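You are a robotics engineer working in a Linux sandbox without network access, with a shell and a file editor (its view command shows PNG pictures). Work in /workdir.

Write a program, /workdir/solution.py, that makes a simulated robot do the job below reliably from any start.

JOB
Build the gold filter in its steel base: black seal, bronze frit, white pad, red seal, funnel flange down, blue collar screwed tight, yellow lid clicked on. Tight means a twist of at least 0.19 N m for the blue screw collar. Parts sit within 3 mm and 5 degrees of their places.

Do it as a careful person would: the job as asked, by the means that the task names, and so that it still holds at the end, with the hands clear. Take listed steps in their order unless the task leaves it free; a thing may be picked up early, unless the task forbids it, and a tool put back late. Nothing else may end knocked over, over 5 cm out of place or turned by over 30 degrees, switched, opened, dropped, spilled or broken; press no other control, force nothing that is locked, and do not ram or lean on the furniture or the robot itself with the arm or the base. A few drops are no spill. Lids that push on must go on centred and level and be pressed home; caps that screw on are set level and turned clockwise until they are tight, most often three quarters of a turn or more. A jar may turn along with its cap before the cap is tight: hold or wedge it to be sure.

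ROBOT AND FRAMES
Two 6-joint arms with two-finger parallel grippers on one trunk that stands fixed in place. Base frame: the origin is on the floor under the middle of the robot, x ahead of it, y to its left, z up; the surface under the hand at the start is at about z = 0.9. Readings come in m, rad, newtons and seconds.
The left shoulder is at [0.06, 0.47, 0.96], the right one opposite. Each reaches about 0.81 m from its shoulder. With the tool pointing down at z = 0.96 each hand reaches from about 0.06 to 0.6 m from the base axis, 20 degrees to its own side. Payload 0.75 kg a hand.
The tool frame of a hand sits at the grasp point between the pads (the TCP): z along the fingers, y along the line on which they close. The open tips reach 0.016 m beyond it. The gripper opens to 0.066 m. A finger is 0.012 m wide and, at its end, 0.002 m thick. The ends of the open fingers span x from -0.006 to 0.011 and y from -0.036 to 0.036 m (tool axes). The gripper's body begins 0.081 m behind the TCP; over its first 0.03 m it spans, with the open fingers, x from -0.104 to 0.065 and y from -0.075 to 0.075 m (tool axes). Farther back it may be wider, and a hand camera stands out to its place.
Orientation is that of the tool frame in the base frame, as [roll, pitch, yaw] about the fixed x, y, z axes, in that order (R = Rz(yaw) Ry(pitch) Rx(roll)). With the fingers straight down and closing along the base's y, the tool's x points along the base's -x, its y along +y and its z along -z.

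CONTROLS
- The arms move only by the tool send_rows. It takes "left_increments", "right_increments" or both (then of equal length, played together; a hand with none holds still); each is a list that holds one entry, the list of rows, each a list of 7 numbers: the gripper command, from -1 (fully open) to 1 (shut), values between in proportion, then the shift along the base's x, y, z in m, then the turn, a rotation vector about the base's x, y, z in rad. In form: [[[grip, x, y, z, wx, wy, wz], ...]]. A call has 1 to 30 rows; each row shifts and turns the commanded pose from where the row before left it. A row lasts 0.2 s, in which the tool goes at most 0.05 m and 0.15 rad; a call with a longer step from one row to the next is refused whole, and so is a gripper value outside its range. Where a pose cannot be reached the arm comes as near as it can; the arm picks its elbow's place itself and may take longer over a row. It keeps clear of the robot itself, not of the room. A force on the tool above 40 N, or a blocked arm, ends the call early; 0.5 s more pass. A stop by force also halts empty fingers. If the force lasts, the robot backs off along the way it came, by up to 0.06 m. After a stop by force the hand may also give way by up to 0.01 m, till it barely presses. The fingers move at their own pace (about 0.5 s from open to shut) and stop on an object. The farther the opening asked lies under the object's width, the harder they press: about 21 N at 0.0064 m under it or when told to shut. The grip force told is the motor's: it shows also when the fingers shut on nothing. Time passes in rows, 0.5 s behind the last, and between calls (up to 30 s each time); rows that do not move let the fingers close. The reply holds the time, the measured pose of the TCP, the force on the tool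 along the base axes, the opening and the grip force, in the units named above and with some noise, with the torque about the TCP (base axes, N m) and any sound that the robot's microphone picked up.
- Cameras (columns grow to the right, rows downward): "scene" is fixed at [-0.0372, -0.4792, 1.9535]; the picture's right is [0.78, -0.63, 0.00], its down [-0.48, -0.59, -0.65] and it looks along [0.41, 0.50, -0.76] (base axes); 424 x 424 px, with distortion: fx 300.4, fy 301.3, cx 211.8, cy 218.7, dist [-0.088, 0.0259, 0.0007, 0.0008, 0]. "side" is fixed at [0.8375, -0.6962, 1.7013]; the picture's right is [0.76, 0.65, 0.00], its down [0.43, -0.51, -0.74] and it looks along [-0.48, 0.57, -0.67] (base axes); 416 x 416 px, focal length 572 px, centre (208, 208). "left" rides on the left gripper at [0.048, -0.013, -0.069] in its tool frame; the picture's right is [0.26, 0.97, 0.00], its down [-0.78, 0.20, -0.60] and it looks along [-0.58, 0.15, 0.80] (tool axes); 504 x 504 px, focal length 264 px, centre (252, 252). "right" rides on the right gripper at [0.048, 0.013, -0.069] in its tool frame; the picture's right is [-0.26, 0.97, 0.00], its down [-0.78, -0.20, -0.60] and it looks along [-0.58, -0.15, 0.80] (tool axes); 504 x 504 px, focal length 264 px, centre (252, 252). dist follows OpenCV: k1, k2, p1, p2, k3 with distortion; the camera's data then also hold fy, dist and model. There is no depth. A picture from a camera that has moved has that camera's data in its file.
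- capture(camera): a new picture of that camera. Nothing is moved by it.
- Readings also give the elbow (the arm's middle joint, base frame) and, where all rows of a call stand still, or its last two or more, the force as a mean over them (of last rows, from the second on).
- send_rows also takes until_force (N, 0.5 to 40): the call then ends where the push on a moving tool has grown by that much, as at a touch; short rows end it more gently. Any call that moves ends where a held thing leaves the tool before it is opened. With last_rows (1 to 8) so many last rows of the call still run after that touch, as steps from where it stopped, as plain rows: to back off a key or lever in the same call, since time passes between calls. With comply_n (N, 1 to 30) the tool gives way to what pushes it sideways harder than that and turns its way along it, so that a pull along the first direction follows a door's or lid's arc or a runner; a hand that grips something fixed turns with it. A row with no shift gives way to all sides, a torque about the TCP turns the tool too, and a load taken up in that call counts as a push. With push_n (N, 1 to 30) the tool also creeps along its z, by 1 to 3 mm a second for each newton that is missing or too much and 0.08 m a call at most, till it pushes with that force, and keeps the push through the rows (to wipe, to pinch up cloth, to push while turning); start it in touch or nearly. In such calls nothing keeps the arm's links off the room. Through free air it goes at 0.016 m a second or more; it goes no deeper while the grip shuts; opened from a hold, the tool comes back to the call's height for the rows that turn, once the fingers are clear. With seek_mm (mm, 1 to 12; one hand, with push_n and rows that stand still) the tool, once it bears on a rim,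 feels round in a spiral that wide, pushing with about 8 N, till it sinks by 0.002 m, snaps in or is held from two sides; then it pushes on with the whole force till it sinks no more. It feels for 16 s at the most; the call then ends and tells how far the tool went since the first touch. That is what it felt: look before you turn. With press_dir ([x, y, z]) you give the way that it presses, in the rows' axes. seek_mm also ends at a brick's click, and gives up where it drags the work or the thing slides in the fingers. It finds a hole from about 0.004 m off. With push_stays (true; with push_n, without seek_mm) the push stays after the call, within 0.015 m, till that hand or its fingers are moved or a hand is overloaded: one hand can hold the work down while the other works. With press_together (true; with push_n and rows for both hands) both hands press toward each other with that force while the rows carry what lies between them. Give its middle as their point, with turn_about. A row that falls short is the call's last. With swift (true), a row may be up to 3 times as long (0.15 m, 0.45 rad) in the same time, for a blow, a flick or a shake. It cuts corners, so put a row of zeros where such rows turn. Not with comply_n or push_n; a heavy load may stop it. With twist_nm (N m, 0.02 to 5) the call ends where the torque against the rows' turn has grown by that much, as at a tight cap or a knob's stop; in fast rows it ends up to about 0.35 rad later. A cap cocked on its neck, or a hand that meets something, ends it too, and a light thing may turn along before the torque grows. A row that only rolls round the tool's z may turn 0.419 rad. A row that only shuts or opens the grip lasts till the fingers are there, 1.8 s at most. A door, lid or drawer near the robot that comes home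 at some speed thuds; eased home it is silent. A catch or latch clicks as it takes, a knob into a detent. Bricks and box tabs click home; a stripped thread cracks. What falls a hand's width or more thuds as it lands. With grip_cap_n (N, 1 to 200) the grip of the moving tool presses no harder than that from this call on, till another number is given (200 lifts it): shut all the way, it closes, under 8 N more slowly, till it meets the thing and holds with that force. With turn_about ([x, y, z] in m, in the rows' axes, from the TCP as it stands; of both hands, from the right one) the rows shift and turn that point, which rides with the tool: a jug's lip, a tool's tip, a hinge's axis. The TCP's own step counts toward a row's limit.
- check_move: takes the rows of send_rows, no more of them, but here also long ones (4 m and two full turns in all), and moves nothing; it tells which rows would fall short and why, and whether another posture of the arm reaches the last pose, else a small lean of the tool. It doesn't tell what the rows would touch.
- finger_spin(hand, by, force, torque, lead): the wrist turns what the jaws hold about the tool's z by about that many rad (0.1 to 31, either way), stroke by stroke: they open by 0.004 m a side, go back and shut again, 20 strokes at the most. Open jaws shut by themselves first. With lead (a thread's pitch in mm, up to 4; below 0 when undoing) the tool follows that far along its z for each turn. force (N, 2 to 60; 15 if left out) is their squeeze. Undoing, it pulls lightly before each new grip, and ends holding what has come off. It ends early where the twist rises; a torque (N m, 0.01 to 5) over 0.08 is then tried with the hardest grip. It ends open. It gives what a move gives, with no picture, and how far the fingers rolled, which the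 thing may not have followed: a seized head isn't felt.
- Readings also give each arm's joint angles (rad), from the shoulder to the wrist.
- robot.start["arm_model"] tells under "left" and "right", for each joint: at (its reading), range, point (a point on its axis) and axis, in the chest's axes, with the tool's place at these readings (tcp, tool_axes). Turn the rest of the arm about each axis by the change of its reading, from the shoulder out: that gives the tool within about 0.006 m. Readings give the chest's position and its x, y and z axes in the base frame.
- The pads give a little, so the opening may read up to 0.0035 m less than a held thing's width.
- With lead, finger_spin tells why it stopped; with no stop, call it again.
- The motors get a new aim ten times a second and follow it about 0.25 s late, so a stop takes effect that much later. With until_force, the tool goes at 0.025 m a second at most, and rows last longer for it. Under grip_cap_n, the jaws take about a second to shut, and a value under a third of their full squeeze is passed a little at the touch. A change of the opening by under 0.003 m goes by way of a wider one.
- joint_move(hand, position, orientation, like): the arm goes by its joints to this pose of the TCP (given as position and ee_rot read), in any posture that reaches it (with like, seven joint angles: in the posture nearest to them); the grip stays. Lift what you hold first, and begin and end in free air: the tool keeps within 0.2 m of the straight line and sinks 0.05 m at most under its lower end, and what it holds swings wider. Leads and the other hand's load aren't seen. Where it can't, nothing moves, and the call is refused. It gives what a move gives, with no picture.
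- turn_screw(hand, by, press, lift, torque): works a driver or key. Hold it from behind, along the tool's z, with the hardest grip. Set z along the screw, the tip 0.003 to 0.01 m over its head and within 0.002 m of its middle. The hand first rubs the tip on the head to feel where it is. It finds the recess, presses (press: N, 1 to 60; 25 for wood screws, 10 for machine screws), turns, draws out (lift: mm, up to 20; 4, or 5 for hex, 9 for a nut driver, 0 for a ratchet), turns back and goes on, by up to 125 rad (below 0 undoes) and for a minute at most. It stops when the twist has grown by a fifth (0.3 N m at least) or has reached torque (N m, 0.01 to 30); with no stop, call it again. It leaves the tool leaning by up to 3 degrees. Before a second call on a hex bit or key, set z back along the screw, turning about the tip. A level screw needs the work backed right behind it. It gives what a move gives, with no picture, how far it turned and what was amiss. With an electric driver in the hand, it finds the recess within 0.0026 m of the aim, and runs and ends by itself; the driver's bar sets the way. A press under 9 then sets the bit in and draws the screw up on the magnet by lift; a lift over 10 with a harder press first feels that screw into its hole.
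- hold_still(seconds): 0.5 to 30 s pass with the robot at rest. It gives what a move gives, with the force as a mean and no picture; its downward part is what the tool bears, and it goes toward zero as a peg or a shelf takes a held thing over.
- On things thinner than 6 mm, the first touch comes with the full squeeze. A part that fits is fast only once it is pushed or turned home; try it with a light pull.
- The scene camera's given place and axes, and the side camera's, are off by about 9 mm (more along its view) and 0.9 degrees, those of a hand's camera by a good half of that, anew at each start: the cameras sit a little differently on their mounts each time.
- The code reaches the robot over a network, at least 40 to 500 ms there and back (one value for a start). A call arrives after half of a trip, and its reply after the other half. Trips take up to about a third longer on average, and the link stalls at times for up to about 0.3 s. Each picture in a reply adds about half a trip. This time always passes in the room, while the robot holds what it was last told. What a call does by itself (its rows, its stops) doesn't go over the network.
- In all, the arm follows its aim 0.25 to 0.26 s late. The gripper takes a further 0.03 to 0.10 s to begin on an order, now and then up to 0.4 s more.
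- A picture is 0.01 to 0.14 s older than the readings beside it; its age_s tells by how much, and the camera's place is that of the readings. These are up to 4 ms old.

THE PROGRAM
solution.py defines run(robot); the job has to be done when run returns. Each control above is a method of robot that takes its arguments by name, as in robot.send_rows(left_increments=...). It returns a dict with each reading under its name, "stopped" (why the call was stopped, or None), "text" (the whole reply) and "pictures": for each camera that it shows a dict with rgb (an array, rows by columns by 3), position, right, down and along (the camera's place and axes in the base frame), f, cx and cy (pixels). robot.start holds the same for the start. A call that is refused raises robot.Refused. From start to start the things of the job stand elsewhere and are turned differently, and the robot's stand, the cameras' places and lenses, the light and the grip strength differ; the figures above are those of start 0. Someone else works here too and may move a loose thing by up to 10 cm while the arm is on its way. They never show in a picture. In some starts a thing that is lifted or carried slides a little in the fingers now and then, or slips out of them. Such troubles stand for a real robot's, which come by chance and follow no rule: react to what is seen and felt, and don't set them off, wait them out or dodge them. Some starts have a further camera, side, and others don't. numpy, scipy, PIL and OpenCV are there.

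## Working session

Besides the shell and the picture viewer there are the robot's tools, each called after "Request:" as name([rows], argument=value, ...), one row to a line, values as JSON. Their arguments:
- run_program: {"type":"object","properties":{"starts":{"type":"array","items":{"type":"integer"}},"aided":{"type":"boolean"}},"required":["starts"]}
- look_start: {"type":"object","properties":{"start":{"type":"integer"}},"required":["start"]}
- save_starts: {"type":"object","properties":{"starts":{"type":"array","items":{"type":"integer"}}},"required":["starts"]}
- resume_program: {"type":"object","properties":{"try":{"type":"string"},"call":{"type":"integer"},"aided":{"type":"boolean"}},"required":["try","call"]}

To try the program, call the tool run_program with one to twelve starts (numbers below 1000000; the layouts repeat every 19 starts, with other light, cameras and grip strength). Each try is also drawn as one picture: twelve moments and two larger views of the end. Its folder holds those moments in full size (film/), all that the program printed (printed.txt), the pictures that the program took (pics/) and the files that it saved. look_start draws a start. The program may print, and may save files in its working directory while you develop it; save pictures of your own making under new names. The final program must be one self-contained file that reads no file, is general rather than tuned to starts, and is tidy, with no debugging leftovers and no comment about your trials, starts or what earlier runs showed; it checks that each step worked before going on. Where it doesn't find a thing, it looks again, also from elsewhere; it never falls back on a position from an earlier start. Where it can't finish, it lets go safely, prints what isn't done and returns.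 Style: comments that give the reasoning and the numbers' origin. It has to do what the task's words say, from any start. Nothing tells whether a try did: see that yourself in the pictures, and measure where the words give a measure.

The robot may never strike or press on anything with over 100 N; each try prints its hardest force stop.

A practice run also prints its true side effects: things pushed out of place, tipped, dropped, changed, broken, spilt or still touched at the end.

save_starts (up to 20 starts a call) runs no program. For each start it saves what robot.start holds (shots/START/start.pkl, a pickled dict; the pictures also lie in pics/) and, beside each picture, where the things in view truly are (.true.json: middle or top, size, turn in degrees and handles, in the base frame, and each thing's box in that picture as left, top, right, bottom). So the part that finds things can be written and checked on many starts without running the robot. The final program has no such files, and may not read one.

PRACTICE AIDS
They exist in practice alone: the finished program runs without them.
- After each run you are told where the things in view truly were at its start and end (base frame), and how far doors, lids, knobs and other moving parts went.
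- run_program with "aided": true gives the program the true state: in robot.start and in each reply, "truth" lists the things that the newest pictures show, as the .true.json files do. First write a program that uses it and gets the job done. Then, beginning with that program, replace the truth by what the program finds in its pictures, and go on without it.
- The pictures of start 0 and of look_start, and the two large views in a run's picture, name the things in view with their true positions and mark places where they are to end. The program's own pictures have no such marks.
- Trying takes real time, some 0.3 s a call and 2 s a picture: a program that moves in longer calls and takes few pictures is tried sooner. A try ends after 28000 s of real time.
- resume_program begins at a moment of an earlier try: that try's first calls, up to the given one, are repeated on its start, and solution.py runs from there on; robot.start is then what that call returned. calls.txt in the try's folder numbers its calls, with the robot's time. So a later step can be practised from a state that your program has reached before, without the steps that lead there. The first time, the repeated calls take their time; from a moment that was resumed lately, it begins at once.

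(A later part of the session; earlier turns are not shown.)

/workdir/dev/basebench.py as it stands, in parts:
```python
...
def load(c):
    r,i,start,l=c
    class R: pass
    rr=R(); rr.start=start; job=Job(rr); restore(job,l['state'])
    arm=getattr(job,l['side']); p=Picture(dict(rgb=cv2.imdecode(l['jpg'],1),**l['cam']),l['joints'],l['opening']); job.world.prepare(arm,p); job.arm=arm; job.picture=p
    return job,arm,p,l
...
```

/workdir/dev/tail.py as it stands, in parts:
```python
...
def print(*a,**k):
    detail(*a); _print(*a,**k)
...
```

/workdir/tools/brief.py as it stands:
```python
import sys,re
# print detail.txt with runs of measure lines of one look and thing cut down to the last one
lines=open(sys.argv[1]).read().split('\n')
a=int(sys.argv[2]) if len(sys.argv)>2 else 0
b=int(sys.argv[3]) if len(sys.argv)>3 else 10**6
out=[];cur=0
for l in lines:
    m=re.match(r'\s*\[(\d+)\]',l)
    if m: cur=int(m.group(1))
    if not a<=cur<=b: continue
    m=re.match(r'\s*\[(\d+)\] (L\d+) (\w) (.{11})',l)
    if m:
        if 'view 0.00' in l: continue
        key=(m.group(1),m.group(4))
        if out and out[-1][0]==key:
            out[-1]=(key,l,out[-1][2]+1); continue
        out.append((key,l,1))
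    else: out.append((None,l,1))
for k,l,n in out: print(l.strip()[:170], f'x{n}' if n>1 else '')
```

```bash
cd /workdir && grep STROKE runs/062_start5005/detail.txt | cut -c1-60 | tail -5; python - <<'E'
import pickle,numpy as np
from scipy.spatial.transform import Rotation as R
L=pickle.load(open('runs/062_start5005/log.pkl','rb'))['calls']
out=[]
for n,name,k,r in L:
    if k.get('push_n')==5 and n>280:
        side='left' if 'left_increments' in k else 'right'
        rows=np.array(k[side+'_increments'][0]); M=R.from_euler('xyz',r[side+'_ee_rot']).as_matrix()
        out.append((n,len(rows),round(np.degrees(rows[:,6].sum()),1),round(np.degrees(np.arctan2(-M[0,1],M[1,1])),1),r[side+'_position'],r[side+'_moment'],r[side+'_wrist_force'],r['stopped']))
for o in out[:14]+out[-22:]: print(*o)
E
```

```text
STROKE 444 [0.04, 0.11, 0.06, 0.05, 0.07, 0.07, 0.07, 0.04, 
STROKE 532 [0.04, 0.11, 0.06, 0.05, 0.07, 0.07, 0.07, 0.04, 
STROKE 622 [0.04, 0.11, 0.06, 0.05, 0.07, 0.07, 0.07, 0.04, 
STROKE 712 [0.04, 0.11, 0.06, 0.05, 0.07, 0.07, 0.07, 0.04, 
STROKE 745 [0.04, 0.11, 0.06, 0.05, 0.07, 0.07, 0.07, 0.04, 
284 17 -89.4 87.0 [0.3703, -0.0282, 0.9744] [0.21, 0.16, -0.05] [-0.9, -2.2, 1.0] stopped in row 4 (right hand): the torque grew by the amount asked; the commanded pose is now the measured one
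285 3 -5.9 82.2 [0.3707, -0.0283, 0.9742] [-0.28, 0.11, 0.06] [1.5, 2.9, 10.3] None
286 3 -5.9 75.7 [0.3709, -0.0282, 0.9744] [0.26, 0.55, 0.04] [0.4, 0.8, 3.5] None
287 3 -6.0 69.6 [0.3713, -0.0282, 0.9744] [0.07, 0.64, 0.04] [1.3, 3.1, 9.9] None
288 3 -6.0 63.6 [0.3717, -0.0284, 0.9748] [0.27, 0.41, 0.09] [0.2, 0.1, 1.7] None
289 3 -6.0 57.9 [0.372, -0.0284, 0.9749] [0.19, 0.55, 0.01] [-0.4, 0.5, 8.6] None
290 3 -6.0 51.5 [0.3722, -0.0286, 0.9751] [0.27, 0.42, 0.03] [-0.4, -0.8, 6.6] None
291 3 -6.0 45.2 [0.3726, -0.0285, 0.9751] [0.52, 0.53, 0.06] [-2.7, -3.0, 4.6] None
292 3 -6.0 39.5 [0.3728, -0.0286, 0.9753] [0.25, 0.18, 0.08] [-4.9, -6.4, 4.4] None
293 3 -6.0 33.8 [0.373, -0.0287, 0.9754] [0.06, 0.22, 0.05] [-4.4, -7.7, 8.1] None
294 3 -6.0 27.8 [0.3729, -0.0291, 0.9757] [0.1, 0.18, 0.04] [-5.6, -9.5, 7.4] None
295 3 -6.0 21.5 [0.3731, -0.0292, 0.9759] [0.43, 0.0, 0.06] [-6.3, -9.3, 7.3] None
296 3 -6.0 15.7 [0.3731, -0.0295, 0.9761] [-0.01, 0.02, 0.12] [-4.2, -7.5, 5.7] None
297 3 -6.0 9.9 [0.3734, -0.0299, 0.9763] [-0.33, 0.03, 0.07] [-3.4, -5.4, 8.1] None
332 3 -6.0 47.7 [0.372, -0.0301, 0.9724] [0.42, 0.76, 0.06] [1.5, 1.1, 6.1] None
333 3 -6.0 41.5 [0.3723, -0.0303, 0.9726] [0.54, 0.63, 0.02] [-1.4, -5.2, 4.1] None
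334 3 -6.0 36.0 [0.3727, -0.0305, 0.9727] [0.37, 0.28, 0.05] [-0.6, -3.2, 6.7] None
335 3 -6.0 29.8 [0.3727, -0.0308, 0.9729] [0.36, 0.35, 0.06] [-3.6, -6.0, 7.5] None
336 3 -6.0 23.8 [0.3729, -0.031, 0.9731] [0.63, 0.25, 0.12] [-5.7, -9.5, 7.9] None
337 3 -6.0 17.8 [0.3731, -0.0315, 0.9733] [0.2, 0.09, 0.1] [-3.6, -8.3, 7.7] None
338 3 -6.0 12.0 [0.3732, -0.0318, 0.9735] [0.24, -0.05, 0.12] [-5.2, -7.4, 7.6] None
347 17 -89.1 10.1 [0.3717, -0.0339, 0.9737] [0.54, 0.28, 0.09] [-4.1, -7.2, 9.3] None
357 10 -47.5 52.4 [0.3704, -0.0349, 0.9713] [0.53, 0.69, 0.05] [2.0, 0.1, 2.4] None
358 3 -6.0 46.2 [0.3707, -0.0351, 0.9714] [0.46, 0.8, 0.07] [2.5, 0.8, 5.2] None
359 3 -6.0 39.8 [0.3709, -0.0353, 0.9716] [0.71, 0.5, 0.07] [1.1, -1.2, 4.6] None
360 3 -6.0 34.0 [0.3712, -0.0355, 0.9717] [0.26, 0.5, 0.03] [-0.2, -1.7, 9.8] None
361 3 -6.0 28.3 [0.3714, -0.0358, 0.9719] [0.46, 0.37, 0.04] [-2.1, -4.3, 4.0] None
362 3 -6.0 22.1 [0.3717, -0.0362, 0.9723] [0.4, 0.35, 0.06] [-1.5, -4.3, 8.1] None
363 3 -6.0 16.3 [0.3719, -0.0365, 0.9724] [0.08, 0.05, 0.08] [-2.5, -4.9, 7.6] None
364 3 -6.0 10.0 [0.3721, -0.0366, 0.9722] [0.04, 0.18, 0.04] [-1.4, -4.1, 7.5] None
377 3 -5.9 94.4 [0.3678, -0.0345, 0.9689] [-0.05, 0.8, 0.0] [2.1, 1.2, 8.1] None
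378 3 -5.9 89.8 [0.3678, -0.0346, 0.9689] [0.14, 0.4, 0.22] [1.1, -0.3, 6.0] None
379 3 -5.9 84.4 [0.3681, -0.0345, 0.9689] [0.26, 0.35, 0.32] [-2.3, -2.8, 2.3] None
380 3 -6.0 76.7 [0.3689, -0.0346, 0.9688] [-0.12, 0.61, 0.0] [1.4, 1.8, 13.3] None
381 3 -6.0 73.3 [0.3689, -0.0347, 0.9689] [0.29, 0.68, 0.47] [1.1, -0.8, 7.2] None
382 3 -6.0 68.3 [0.3686, -0.035, 0.969] [0.2, 0.29, 0.6] [-3.6, -5.9, 3.3] None
```

```bash
cd /workdir && grep -H "slipped" runs/*/printed.txt | cut -c6-90 | head -40; ls runs | wc -l
```

```text
026_start2/printed.txt:lid: it slipped out of the fingers; trying again
031_start29/printed.txt:bronze frit: it slipped out of the fingers; trying again
035_start39/printed.txt:black seal: it slipped out of the fingers; trying again
035_start39/printed.txt:bronze frit: it slipped out of the fingers; trying again
035_start39/printed.txt:white pad: it slipped out of the fingers; trying again
035_start39/printed.txt:red seal: it slipped out of the fingers; trying again
035_start39/printed.txt:funnel: it slipped out of the fingers; trying again
035_start39/printed.txt:collar: it slipped out of the fingers; trying again
035_start39/printed.txt:lid: it slipped out of the fingers; trying again
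035_start40/printed.txt:black seal: it slipped out of the fingers; trying again
035_start40/printed.txt:bronze frit: it slipped out of the fingers; trying again
035_start40/printed.txt:bronze frit: it slipped out of the fingers; trying again
035_start40/printed.txt:white pad: it slipped out of the fingers; trying again
035_start40/printed.txt:red seal: it slipped out of the fingers; trying again
035_start40/printed.txt:funnel: it slipped out of the fingers; trying again
035_start40/printed.txt:collar: it slipped out of the fingers; trying again
035_start40/printed.txt:lid: it slipped out of the fingers; trying again
035_start40/printed.txt:lid: it slipped out of the fingers; trying again
035_start41/printed.txt:black seal: it slipped out of the fingers; trying again
035_start41/printed.txt:bronze frit: it slipped out of the fingers; trying again
035_start41/printed.txt:white pad: it slipped out of the fingers; trying again
035_start41/printed.txt:white pad: it slipped out of the fingers; trying again
035_start41/printed.txt:red seal: it slipped out of the fingers; trying again
035_start41/printed.txt:funnel: it slipped out of the fingers; trying again
035_start41/printed.txt:collar: it slipped out of the fingers; trying again
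035_start41/printed.txt:lid: it slipped out of the fingers; trying again
035_start42/printed.txt:black seal: it slipped out of the fingers; trying again
035_start42/printed.txt:bronze frit: it slipped out of the fingers; trying again
035_start42/printed.txt:bronze frit: it slipped out of the fingers; trying again
035_start42/printed.txt:white pad: it slipped out of the fingers; trying again
035_start42/printed.txt:red seal: it slipped out of the fingers; trying again
035_start42/printed.txt:funnel: it slipped out of the fingers; trying again
035_start42/printed.txt:collar: it slipped out of the fingers; trying again
035_start42/printed.txt:lid: it slipped out of the fingers; trying again
035_start42/printed.txt:lid: it slipped out of the fingers; trying again
035_start43/printed.txt:black seal: it slipped out of the fingers; trying again
035_start43/printed.txt:bronze frit: it slipped out of the fingers; trying again
035_start43/printed.txt:white pad: it slipped out of the fingers; trying again
035_start43/printed.txt:red seal: it slipped out of the fingers; trying again
035_start43/printed.txt:funnel: it slipped out of the fingers; trying again
241
```

```bash
cd /workdir && grep -l "left the tool" runs/*/detail.txt | while read f; do echo "$f $(grep -c 'left the tool' $f) $(grep 'left the tool' $f | head -1 | cut -c1-95)"; done | cut -c6-150 | head -30
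```

```text
031_start29/detail.txt 1    [72] send_rows l 5  p [0.4357, 0.0498, 0.9554] F [-0.7, 0.1, 0.4] Mz 0.0 w 0.0145 stopped in
035_start40/detail.txt 2    [94] send_rows r 5  p [0.4472, 0.0687, 0.9573] F [-2.7, -3.0, -1.8] Mz 0.0 w 0.0159 stopped 
035_start41/detail.txt 1    [177] send_rows l 6  p [0.354, -0.0285, 0.9989] F [1.4, -2.8, 1.7] Mz -0.02 w 0.0246 stopped
035_start42/detail.txt 2    [133] send_rows r 2  p [0.4884, -0.0883, 0.9757] F [1.5, 2.2, 0.2] Mz 0.0 w 0.0235 stopped i
036_start47/detail.txt 1    [50] send_rows l 5  p [0.4032, 0.1714, 0.95] F [-0.8, 0.0, 0.0] Mz 0.03 w 0.017 stopped in r
039_start67/detail.txt 1    [112] send_rows l 17  p [0.3445, -0.0613, 1.0081] F [4.5, -8.0, 1.6] Mz -0.01 w 0.0252 stopp
039_start68/detail.txt 1    [87] send_rows l 11  p [0.4305, -0.0042, 1.0154] F [6.2, -7.4, 1.0] Mz 0.0 w 0.0217 stopped 
041_start82/detail.txt 1    [65] send_rows l 14  p [0.5342, 0.1894, 0.9985] F [8.7, -5.3, 1.0] Mz 0.0 w 0.0212 stopped i
041_start83/detail.txt 1    [62] send_rows l 11  p [0.4374, 0.0258, 1.0111] F [5.0, -4.2, 0.6] Mz -0.05 w 0.0117 stopped
041_start84/detail.txt 1    [56] send_rows l 10  p [0.3832, 0.0212, 1.0111] F [5.9, -7.3, 1.7] Mz -0.03 w 0.0176 stopped
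043_start47/detail.txt 1    [58] send_rows l 12  p [0.4033, 0.1705, 0.9454] F [-1.2, -0.5, -1.0] Mz 0.03 w 0.0173 stoppe
048_start207/detail.txt 2    [57] send_rows l 13  p [0.5068, 0.1519, 0.9461] F [1.7, -2.2, 1.2] Mz -0.04 w 0.0143 stopped
057_start17/detail.txt 1    [118] send_rows l 3  p [0.4876, 0.224, 0.9426] F [-3.3, 2.0, -1.7] Mz 0.02 w 0.0 stopped in 
```

Request:
run_program(starts=[6006,7007,8008,9009,10010,11011,12012,13013])

```text
start 6006: the program ran to its end; ended at 595 s after 385 calls; force stops 0; side effects: none; picture: runs/063_start6006/film.png
truly, at the start (base frame, m): steel filter base middle [0.381, -0.097, 0.93], turned -24.0 degrees; black seal middle [0.385, 0.031, 0.916], turned -61.0 degrees; bronze frit middle [0.449, 0.066, 0.917], turned -61.0 degrees; white filter pad middle [0.351, 0.095, 0.916], turned -61.0 degrees; red seal middle [0.414, 0.129, 0.916], turned -61.0 degrees; clear filter funnel middle [0.323, -0.241, 0.93], turned 52.0 degrees; blue screw collar middle [0.31, -0.329, 0.91], turned 149.0 degrees; yellow funnel lid middle [0.471, -0.231, 0.906], turned 138.0 degrees; disc rest middle [0.4, 0.08, 0.907], turned -61.0 degrees; hood light switch middle [0.459, 0.25, 1.3], turned to 14.0 degrees (shut -14.0, open 14.0); waste bottle cap middle [0.665, 0.015, 1.064], turned -90.0 degrees; waste bottle middle [0.665, 0.015, 0.986], turned -90.0 degrees; memory module middle [0.612, -0.345, 0.905], turned -85.0 degrees; short stir bar middle [0.674, -0.135, 0.908], turned -82.0 degrees; intake tray middle [0.645, -0.35, 0.916], turned -86.0 degrees; glass dish middle [0.685, -0.135, 0.907], turned -90.0 degrees
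truly, at the end (base frame, m): steel filter base middle [0.376, -0.101, 0.93], turned -30.0 degrees; black seal middle [0.37, -0.111, 0.945], turned -89.0 degrees; bronze frit middle [0.37, -0.111, 0.949], turned -75.0 degrees; white filter pad middle [0.37, -0.11, 0.952], turned -83.0 degrees; red seal middle [0.371, -0.111, 0.955], turned -103.0 degrees; clear filter funnel middle [0.37, -0.11, 0.986], turned 53.0 degrees; blue screw collar middle [0.37, -0.111, 0.96], turned 167.0 degrees; yellow funnel lid middle [0.37, -0.11, 1.014], turned 157.0 degrees; hood light switch middle [0.459, 0.25, 1.3], turned to 14.0 degrees (shut -14.0, open 14.0); disc rest middle [0.401, 0.08, 0.907], turned -62.0 degrees; memory module middle [0.612, -0.345, 0.905], turned -85.0 degrees
truly, parts that move: hood light switch turns from -14 (shut) to 14 (open) degrees: 14 at the start, 14 to 14 on the way, 14 at the end; left waste cupboard door turns from 0 (shut) to 108 (open) degrees: 0 at the start, 0 to 0 on the way, 0 at the end; right waste cupboard door turns from 0 (shut) to 108 (open) degrees: 0 at the start, 0 to 0 on the way, 0 at the end
collar: turned by 725 degrees, twist 0.50 N m
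cpu 27

start 7007: the program ran to its end; ended at 550 s after 370 calls; force stops 0; side effects: none; picture: runs/063_start7007/film.png
truly, at the start (base frame, m): steel filter base middle [0.389, -0.08, 0.93], turned -121.0 degrees; black seal middle [0.341, 0.088, 0.916], turned -84.0 degrees; bronze frit middle [0.413, 0.096, 0.917], turned -84.0 degrees; white filter pad middle [0.333, 0.16, 0.916], turned -84.0 degrees; red seal middle [0.405, 0.168, 0.916], turned -84.0 degrees; clear filter funnel middle [0.378, -0.212, 0.93], turned 13.0 degrees; blue screw collar middle [0.521, -0.216, 0.91], turned 57.0 degrees; yellow funnel lid middle [0.499, 0.057, 0.906], turned -87.0 degrees; disc rest middle [0.373, 0.128, 0.907], turned -84.0 degrees; hood light switch middle [0.509, 0.3, 1.3], turned to 14.0 degrees (shut -14.0, open 14.0); waste bottle cap middle [0.715, 0.065, 1.064], turned -90.0 degrees
truly, at the end (base frame, m): steel filter base middle [0.384, -0.084, 0.93], turned -131.0 degrees; white filter pad middle [0.375, -0.077, 0.952], turned -105.0 degrees; red seal middle [0.376, -0.077, 0.955], turned -113.0 degrees; clear filter funnel middle [0.376, -0.077, 0.986], turned 16.0 degrees; blue screw collar middle [0.376, -0.077, 0.96], turned 70.0 degrees; yellow funnel lid middle [0.376, -0.077, 1.014], turned -104.0 degrees; hood light switch middle [0.509, 0.3, 1.3], turned to 14.0 degrees (shut -14.0, open 14.0); disc rest middle [0.374, 0.129, 0.907], turned -84.0 degrees
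truly, parts that move: hood light switch turns from -14 (shut) to 14 (open) degrees: 14 at the start, 14 to 14 on the way, 14 at the end; left waste cupboard door turns from 0 (shut) to 108 (open) degrees: 0 at the start, 0 to 0 on the way, 0 at the end
collar: turned by 731 degrees, twist 0.64 N m
cpu 30

start 8008: the program ran to its end; ended at 694 s after 402 calls; force stops 0; side effects: none; picture: runs/063_start8008/film.png
truly, at the start (base frame, m): steel filter base middle [0.477, 0.005, 0.93], turned 67.0 degrees; black seal middle [0.339, 0.201, 0.916], turned -117.0 degrees; bronze frit middle [0.404, 0.169, 0.917], turned -117.0 degrees; white filter pad middle [0.372, 0.266, 0.916], turned -117.0 degrees; red seal middle [0.436, 0.233, 0.916], turned -117.0 degrees; clear filter funnel middle [0.347, 0.076, 0.93], turned -80.0 degrees; blue screw collar middle [0.505, -0.125, 0.91], turned 103.0 degrees; yellow funnel lid middle [0.373, -0.154, 0.906], turned -64.0 degrees; disc rest middle [0.388, 0.217, 0.907], turned -117.0 degrees; waste bottle cap middle [0.715, 0.115, 1.064], turned -90.0 degrees
truly, at the end (base frame, m): steel filter base middle [0.477, 0.004, 0.93], turned 62.0 degrees; white filter pad middle [0.488, 0.0, 0.952], turned -137.0 degrees; red seal middle [0.487, -0.001, 0.955], turned -138.0 degrees; clear filter funnel middle [0.487, -0.001, 0.986], turned -101.0 degrees; blue screw collar middle [0.487, -0.001, 0.96], turned 83.0 degrees; yellow funnel lid middle [0.487, -0.001, 1.015], turned -60.0 degrees; disc rest middle [0.388, 0.217, 0.907], turned -117.0 degrees
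truly, parts that move: left waste cupboard door turns from 0 (shut) to 108 (open) degrees: 0 at the start, 0 to 0 on the way, 0 at the end; right waste cupboard door turns from 0 (shut) to 108 (open) degrees: 0 at the start, 0 to 0 on the way, 0 at the end
collar: it is not where it was; trying again
collar: turned by 740 degrees, twist 0.61 N m
cpu 34

start 9009: the program ran to its end; ended at 656 s after 386 calls; force stops 0; side effects: none; picture: runs/063_start9009/film.png
truly, at the start (base frame, m): steel filter base middle [0.363, -0.023, 0.93], turned -86.0 degrees; black seal middle [0.363, 0.081, 0.916], turned -80.0 degrees; bronze frit middle [0.434, 0.093, 0.917], turned -80.0 degrees; white filter pad middle [0.351, 0.152, 0.916], turned -80.0 degrees; red seal middle [0.422, 0.164, 0.916], turned -80.0 degrees; clear filter funnel middle [0.482, -0.066, 0.93], turned 169.0 degrees; blue screw collar middle [0.382, -0.23, 0.91], turned -92.0 degrees; yellow funnel lid middle [0.461, -0.144, 0.906], turned -65.0 degrees; disc rest middle [0.392, 0.122, 0.907], turned -80.0 degrees; hood light switch middle [0.509, 0.3, 1.3], turned to 14.0 degrees (shut -14.0, open 14.0); waste bottle cap middle [0.715, 0.065, 1.064], turned -90.0 degrees
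truly, at the end (base frame, m): steel filter base middle [0.361, -0.029, 0.93], turned -93.0 degrees; black seal middle [0.35, -0.029, 0.945], turned -80.0 degrees; bronze frit middle [0.35, -0.029, 0.949], turned -100.0 degrees; white filter pad middle [0.35, -0.028, 0.952], turned -102.0 degrees; red seal middle [0.35, -0.029, 0.955], turned -110.0 degrees; clear filter funnel middle [0.35, -0.028, 0.986], turned 173.0 degrees; blue screw collar middle [0.35, -0.029, 0.96], turned -92.0 degrees; yellow funnel lid middle [0.35, -0.028, 1.015], turned -47.0 degrees; hood light switch middle [0.509, 0.3, 1.3], turned to 14.0 degrees (shut -14.0, open 14.0); disc rest middle [0.393, 0.122, 0.907], turned -80.0 degrees
truly, parts that move: hood light switch turns from -14 (shut) to 14 (open) degrees: 14 at the start, 14 to 14 on the way, 14 at the end
collar: turned by 745 degrees, twist 0.36 N m
cpu 30

start 10010: the program ran to its end; ended at 660 s after 453 calls; force stops 0; side effects: none; picture: runs/063_start10010/film.png
truly, at the start (base frame, m): steel filter base middle [0.469, -0.045, 0.93], turned 96.0 degrees; black seal middle [0.365, 0.063, 0.916], turned -89.0 degrees; bronze frit middle [0.437, 0.064, 0.917], turned -89.0 degrees; white filter pad middle [0.364, 0.135, 0.916], turned -89.0 degrees; red seal middle [0.436, 0.136, 0.916], turned -89.0 degrees; clear filter funnel middle [0.355, -0.034, 0.93], turned -145.0 degrees; blue screw collar middle [0.475, -0.177, 0.91], turned 59.0 degrees; yellow funnel lid middle [0.346, -0.188, 0.906], turned 115.0 degrees; disc rest middle [0.401, 0.1, 0.907], turned -89.0 degrees; hood light switch middle [0.509, 0.3, 1.3], turned to 14.0 degrees (shut -14.0, open 14.0)
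truly, at the end (base frame, m): steel filter base middle [0.466, -0.048, 0.93], turned 90.0 degrees; white filter pad middle [0.477, -0.048, 0.952], turned -96.0 degrees; red seal middle [0.477, -0.047, 0.955], turned -98.0 degrees; clear filter funnel middle [0.477, -0.048, 0.986], turned -159.0 degrees; blue screw collar middle [0.477, -0.048, 0.96], turned 46.0 degrees; yellow funnel lid middle [0.477, -0.048, 1.014], turned 115.0 degrees; hood light switch middle [0.509, 0.3, 1.3], turned to 14.0 degrees (shut -14.0, open 14.0); disc rest middle [0.401, 0.099, 0.907], turned -89.0 degrees
truly, parts that move: hood light switch turns from -14 (shut) to 14 (open) degrees: 14 at the start, 14 to 14 on the way, 14 at the end; left waste cupboard door turns from 0 (shut) to 108 (open) degrees: 0 at the start, 0 to 0 on the way, 0 at the end
SLID funnel call 161 [ 2.6 -0.4  7. ] 1
collar: turned by 734 degrees, twist 0.54 N m
cpu 28

start 11011: the program ran to its end; ended at 666 s after 398 calls; force stops 0; side effects: none; picture: runs/063_start11011/film.png
truly, at the start (base frame, m): steel filter base middle [0.341, -0.081, 0.93], turned -80.0 degrees; black seal middle [0.365, 0.062, 0.916], turned -97.0 degrees; bronze frit middle [0.436, 0.053, 0.917], turned -97.0 degrees; white filter pad middle [0.374, 0.134, 0.916], turned -97.0 degrees; red seal middle [0.446, 0.124, 0.916], turned -97.0 degrees; clear filter funnel middle [0.281, -0.21, 0.93], turned -19.0 degrees; blue screw collar middle [0.312, -0.305, 0.91], turned 135.0 degrees; yellow funnel lid middle [0.41, -0.193, 0.906], turned -63.0 degrees; disc rest middle [0.405, 0.093, 0.907], turned -97.0 degrees; waste bottle cap middle [0.665, 0.015, 1.064], turned -90.0 degrees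; waste bottle middle [0.665, 0.015, 0.986], turned -90.0 degrees; wash bottle middle [0.676, 0.124, 1.005], turned -30.0 degrees
truly, at the end (base frame, m): steel filter base middle [0.34, -0.082, 0.93], turned -82.0 degrees; black seal middle [0.329, -0.084, 0.945], turned -105.0 degrees; bronze frit middle [0.329, -0.084, 0.949], turned -115.0 degrees; white filter pad middle [0.329, -0.083, 0.952], turned -116.0 degrees; red seal middle [0.329, -0.083, 0.955], turned -172.0 degrees; clear filter funnel middle [0.329, -0.083, 0.986], turned -15.0 degrees; blue screw collar middle [0.329, -0.084, 0.96], turned 172.0 degrees; yellow funnel lid middle [0.329, -0.083, 1.014], turned -45.0 degrees; disc rest middle [0.407, 0.091, 0.907], turned -98.0 degrees; memory module middle [0.612, -0.345, 0.905], turned -85.0 degrees
truly, parts that move: hood light switch turns from -14 (shut) to 14 (open) degrees: 14 at the start, 14 to 14 on the way, 14 at the end
collar: it is not where it was; trying again
collar: turned by 721 degrees, twist 0.70 N m
cpu 34

start 12012: the program ran to its end; ended at 751 s after 458 calls; force stops 0; side effects: none; picture: runs/063_start12012/film.png
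truly, at the start (base frame, m): steel filter base middle [0.501, -0.079, 0.93], turned -48.0 degrees; black seal middle [0.399, 0.18, 0.916], turned -108.0 degrees; bronze frit middle [0.467, 0.158, 0.917], turned -108.0 degrees; white filter pad middle [0.421, 0.249, 0.916], turned -108.0 degrees; red seal middle [0.489, 0.227, 0.916], turned -108.0 degrees; clear filter funnel middle [0.557, -0.222, 0.93], turned 102.0 degrees; blue screw collar middle [0.429, -0.223, 0.91], turned -125.0 degrees; yellow funnel lid middle [0.397, 0.055, 0.906], turned -82.0 degrees; disc rest middle [0.444, 0.204, 0.907], turned -108.0 degrees
truly, at the end (base frame, m): steel filter base middle [0.496, -0.083, 0.93], turned -52.0 degrees; white filter pad middle [0.488, -0.089, 0.952], turned -150.0 degrees; red seal middle [0.488, -0.089, 0.955], turned -151.0 degrees; clear filter funnel middle [0.488, -0.089, 0.986], turned 112.0 degrees; blue screw collar middle [0.488, -0.089, 0.96], turned -133.0 degrees; yellow funnel lid middle [0.488, -0.089, 1.014], turned -98.0 degrees; disc rest middle [0.444, 0.204, 0.907], turned -108.0 degrees
truly, parts that move: left waste cupboard door turns from 0 (shut) to 108 (open) degrees: 0 at the start, 0 to 0 on the way, 0 at the end; right waste cupboard door turns from 0 (shut) to 108 (open) degrees: 0 at the start, 0 to 0 on the way, 0 at the end
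SLID white pad call 87 [ 2.5 -0.7 -2.5] 3
collar: turned by 733 degrees, twist 0.44 N m
cpu 34

start 13013: the program ran to its end; ended at 651 s after 415 calls; force stops 0; side effects: none; picture: runs/063_start13013/film.png
truly, at the start (base frame, m): steel filter base middle [0.393, 0.024, 0.93], turned -84.0 degrees; black seal middle [0.433, 0.133, 0.916], turned -77.0 degrees; bronze frit middle [0.503, 0.15, 0.917], turned -77.0 degrees; white filter pad middle [0.416, 0.203, 0.916], turned -77.0 degrees; red seal middle [0.486, 0.22, 0.916], turned -77.0 degrees; clear filter funnel middle [0.354, -0.117, 0.93], turned -66.0 degrees; blue screw collar middle [0.475, -0.285, 0.91], turned -139.0 degrees; yellow funnel lid middle [0.437, -0.162, 0.906], turned -76.0 degrees; disc rest middle [0.459, 0.176, 0.907], turned -77.0 degrees
truly, at the end (base frame, m): steel filter base middle [0.391, 0.023, 0.93], turned -91.0 degrees; white filter pad middle [0.38, 0.023, 0.952], turned -104.0 degrees; red seal middle [0.38, 0.023, 0.955], turned -110.0 degrees; clear filter funnel middle [0.381, 0.023, 0.986], turned -70.0 degrees; blue screw collar middle [0.38, 0.023, 0.96], turned -127.0 degrees; yellow funnel lid middle [0.381, 0.023, 1.014], turned -60.0 degrees; disc rest middle [0.459, 0.176, 0.907], turned -77.0 degrees
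truly, parts that move: left waste cupboard door turns from 0 (shut) to 108 (open) degrees: 0 at the start, 0 to 0 on the way, 0 at the end; right waste cupboard door turns from 0 (shut) to 108 (open) degrees: 0 at the start, 0 to 0 on the way, 0 at the end
funnel: it is not where it was; trying again
collar: turned by 744 degrees, twist 0.48 N m
cpu 29
```

```bash
cd /workdir; for d in runs/06[0-3]_*; do echo -n "${d#runs/} "; grep -o "heard[^|]*" $d/detail.txt | cut -c1-40 | tr '\n' ';'; echo; done | cut -c1-150; grep STROKE runs/063_start9009/detail.txt | tail -1 | tail -c 120;  n=$(grep "MARK 'above lid'" runs/063_start9009/detail.txt | awk '{print $5}'); python tools/brief.py runs/063_start9009/detail.txt $((n+3)) 500 | grep -v "L[0-9]* . \(collar\|funnel\|base\)" | cut -c1-170
```

```text
060_start304 heard: snap;
060_start305 heard: snap;
060_start306 heard: snap stopped in row 5 (right hand;
060_start307 heard: snap;
060_start308 heard: snap;
060_start309 heard: snap;
060_start310 heard: snap;
060_start311 heard: snap;
061_start312 heard: snap;
061_start313 heard: snap;
061_start314 heard: snap;
061_start315 heard: snap;
061_start316 heard: snap stopped in row 5 (right hand;
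061_start317 heard: snap;
061_start318 heard: snap;
061_start319 heard: snap;
062_start1001 heard: snap;
062_start2002 heard: snap;
062_start3003 heard: snap;
062_start320 heard: snap stopped in row 5 (right hand;
062_start321 heard: snap stopped in row 5 (right hand;
062_start322 heard: snap;
062_start4004 heard: snap;
062_start5005 heard: snap;
063_start10010 heard: snap;
063_start11011 heard: snap;
063_start12012 heard: snap;
063_start13013 heard: snap;
063_start6006 heard: snap;
063_start7007 heard: snap stopped in row 5 (left hand);
063_start8008 heard: snap;
063_start9009 heard: snap;
, 0.09, 0.06, 0.08, 0.06, 0.07, 0.07, 0.08, 0.0, 0.06, 0.09, 0.04, 0.07, 0.07, 0.08, 0.09, 0.17, 0.2, 0.32, 0.36, 0.35]
[356] L92 r lid         view 1.00 sup 0.98 surp 0.0 [-0. -0.  0.] [0. 0.] over [ -1.4   0.7 122. ] 0.3 x2
[357] send_rows r 5  p [0.3492, -0.0257, 1.0389] F [4.2, 6.2, 2.0] Mz 0.0 w 0.0458 
[358] send_rows r 5  p [0.3495, -0.0243, 1.0387] F [3.7, 6.2, 1.0] Mz 0.0 w 0.0458 
[359] send_rows r 5  p [0.3482, -0.0258, 1.0388] F [0.0, 0.7, -0.9] Mz 0.04 w 0.0458 
[360] send_rows r 5  p [0.3486, -0.0244, 1.0396] F [1.1, 0.6, -1.4] Mz 0.04 w 0.0458 
[361] L93 r lid         view 1.00 sup 0.98 surp 0.0 [ 0.  0. -0.] [ 0.1 -0. ] over [ -1.4   0.5 122.7] 0.5 x2
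[362] send_rows r 5  p [0.3488, -0.026, 1.0401] F [-1.0, -1.1, 0.5] Mz 0.01 w 0.0458 
[363] send_rows r 5  p [0.3479, -0.0249, 1.0386] F [-3.4, -4.5, -1.8] Mz -0.03 w 0.0458 
[364] send_rows r 5  p [0.3482, -0.0245, 1.0388] F [-1.6, -1.9, -1.0] Mz 0.0 w 0.0458 
[365] L94 r lid         view 1.00 sup 0.97 surp 0.0 [ 0.  0. -0.] [0. 0.] over [ -1.7   0.6 122.2] 0.1 x2
[366] send_rows r 5  p [0.3487, -0.0247, 1.0387] F [-2.7, -3.6, -2.1] Mz 0.03 w 0.0458 
[367] L95 r lid         view 1.00 sup 0.98 surp 0.0 [ 0.  0. -0.] [0. 0.] over [ -1.1   0.1 122.2] 0.2 x2
[368] send_rows r 5  p [0.3493, -0.0245, 1.0283] F [4.9, 6.6, 1.6] Mz 0.04 w 0.0458 
[369] L96 r lid         view 1.00 sup 0.97 surp 0.0 [-0.  -0.   0.1] [-0.1 -0. ] over [ -0.4   0.5 111.5] 0.2 x2
[370] send_rows r 8 {'push_n': 12} p [0.3492, -0.0253, 1.027] F [2.6, 3.8, 11.8] Mz -0.01 w 0.0458 
LET GO lid [  0.6  -0.2 109.5] 2.4 
[371] send_rows r 1  p [0.3491, -0.0248, 1.0275] F [-2.3, -1.3, -0.8] Mz 0.0 w 0.0658 heard: snap 
MARK 'secure lid' call 371 t 629.3 {} 
[372] send_rows r 7  p [0.3457, -0.0298, 1.0679] F [-2.4, -6.7, -3.6] Mz 0.01 w 0.0658 
[373] L97 r lid         view 1.00 sup 0.97 surp 1.0 [-0.4  0.3 -1.1] [ 0.2 -0.1] over [  0.   0. 112.] 0.0 x7
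[374] send_rows r 2  p [0.3518, -0.0207, 1.0602] F [-4.9, -6.9, -3.8] Mz -0.02 w 0.0658 
[375] L98 r lid         view 1.00 sup 0.95 surp 1.1 [-0.3 -0.1  0.6] [0.3 0. ] over [ -0.4   0.2 111. ] 0.2 
[376] send_rows r 1 {'grip_cap_n': 200} p [0.3524, -0.02, 1.0605] F [-0.9, -0.2, 0.6] Mz -0.04 w 0.0 
[377] send_rows r 3  p [0.3525, -0.0196, 1.0385] F [5.4, 9.0, 3.1] Mz -0.03 w 0.0 
[378] send_rows r 5  p [0.3515, -0.0206, 1.0451] F [1.6, 3.0, -0.6] Mz 0.02 w 0.0 
[379] send_rows r 5  p [0.3513, -0.0214, 1.0363] F [5.5, 8.3, 3.2] Mz 0.03 w 0.0 
[380] send_rows r 10 {'push_n': 20} p [0.3512, -0.0219, 1.036] F [1.3, 3.2, 21.3] Mz -0.04 w 0.0 
[381] send_rows r 5  p [0.3498, -0.0232, 1.0436] F [-4.6, -6.3, -2.9] Mz -0.03 w 0.0 
[382] send_rows r 1  p [0.3496, -0.0234, 1.0436] F [-0.1, 1.8, 0.7] Mz -0.01 w 0.0655 
[383] send_rows r 7  p [0.3499, -0.0222, 1.0827] F [-5.0, -7.2, -4.1] Mz 0.03 w 0.0655 
[384] L99 r lid         view 1.00 sup 0.93 surp 0.9 [-0.7  0.1  0. ] [ 0.2 -0. ] over [  0.   0. 112.] 0.0 x7
[385] send_rows r 1  p [0.3499, -0.0222, 1.083] F [-3.6, -6.5, -3.6] Mz 0.0 w 0.0655 
[386] send_rows r 14  p [0.2433, -0.3778, 1.1402] F [2.3, 1.1, 1.5] Mz 0.01 w 0.0655 
cpu 30 
 
```

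```bash
cd /workdir && grep -h -B3 -A2 "snap stopped" runs/060_start306/detail.txt runs/063_start7007/detail.txt | cut -c1-260
```

```text
  [357] L83 r collar      view 0.43 sup 0.98 surp 0.2 [-0. -0.  0.] [0. 0.] over [-0.2 -0.3 53. ] 0.2
  [357] L83 r lid         view 1.00 sup 0.93 surp 0.1 [-0.  0.  0.] [-0.1 -0.1] over [ -0.2   0.1 117.4] 0.9
  [357] L83 r lid         view 1.00 sup 0.95 surp 0.0 [-0.  -0.   0.1] [-0.1 -0. ] over [ -0.2   0.1 117.4] 0.9
   [358] send_rows r 5 {'push_n': 8, 'seek_mm': 2.5} p [0.375, -0.1033, 1.0236] F [1.1, 1.6, 5.8] Mz 0.0 w 0.0462 heard: snap stopped in row 5 (right hand): it sank and bears again, or is held from two sides; the commanded pose is now the measured one
  [359] L84 r base        view 0.98 sup 0.89 surp 0.6 [0.3 0.2 0. ] [-0.  -0.1] 
  [359] L84 r funnel      view 0.10 sup 0.88 surp 1.3 [0.2 0.1 0.4] [0.  0.1] over [-0.5  0.  58.5] 0.1
--
  [352] L88 l collar      view 0.44 sup 0.93 surp 0.6 [-0.   0.  -0.2] [0. 0.] over [-0.3 -0.  51.3] 0.1
  [352] L88 l lid         view 1.00 sup 0.87 surp 0.2 [-0.  0. -0.] [-0.1  0.1] over [ -0.7   1.1 116.5] 1.6
  [352] L88 l lid         view 1.00 sup 0.87 surp 0.0 [-0. -0. -0.] [-0.   0.1] over [ -0.7   1.1 116.5] 1.6
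   [353] send_rows l 5 {'push_n': 8, 'seek_mm': 2.5} p [0.375, -0.0744, 1.0292] F [-0.9, 2.5, 2.3] Mz 0.0 w 0.0462 heard: snap stopped in row 5 (left hand): it sank and bears again, or is held from two sides; the commanded pose is now the measured one
  [354] L89 l base        view 0.24 sup 0.81 surp 0.7 [-0.  -0.2  0.6] [-0. -0.] 
  [354] L89 l funnel      view 0.35 sup 0.74 surp 2.5 [ 0.3 -0.4 -0.7] [0.2 0.2] over [-0.  -0.2 57.4] 0.1
```

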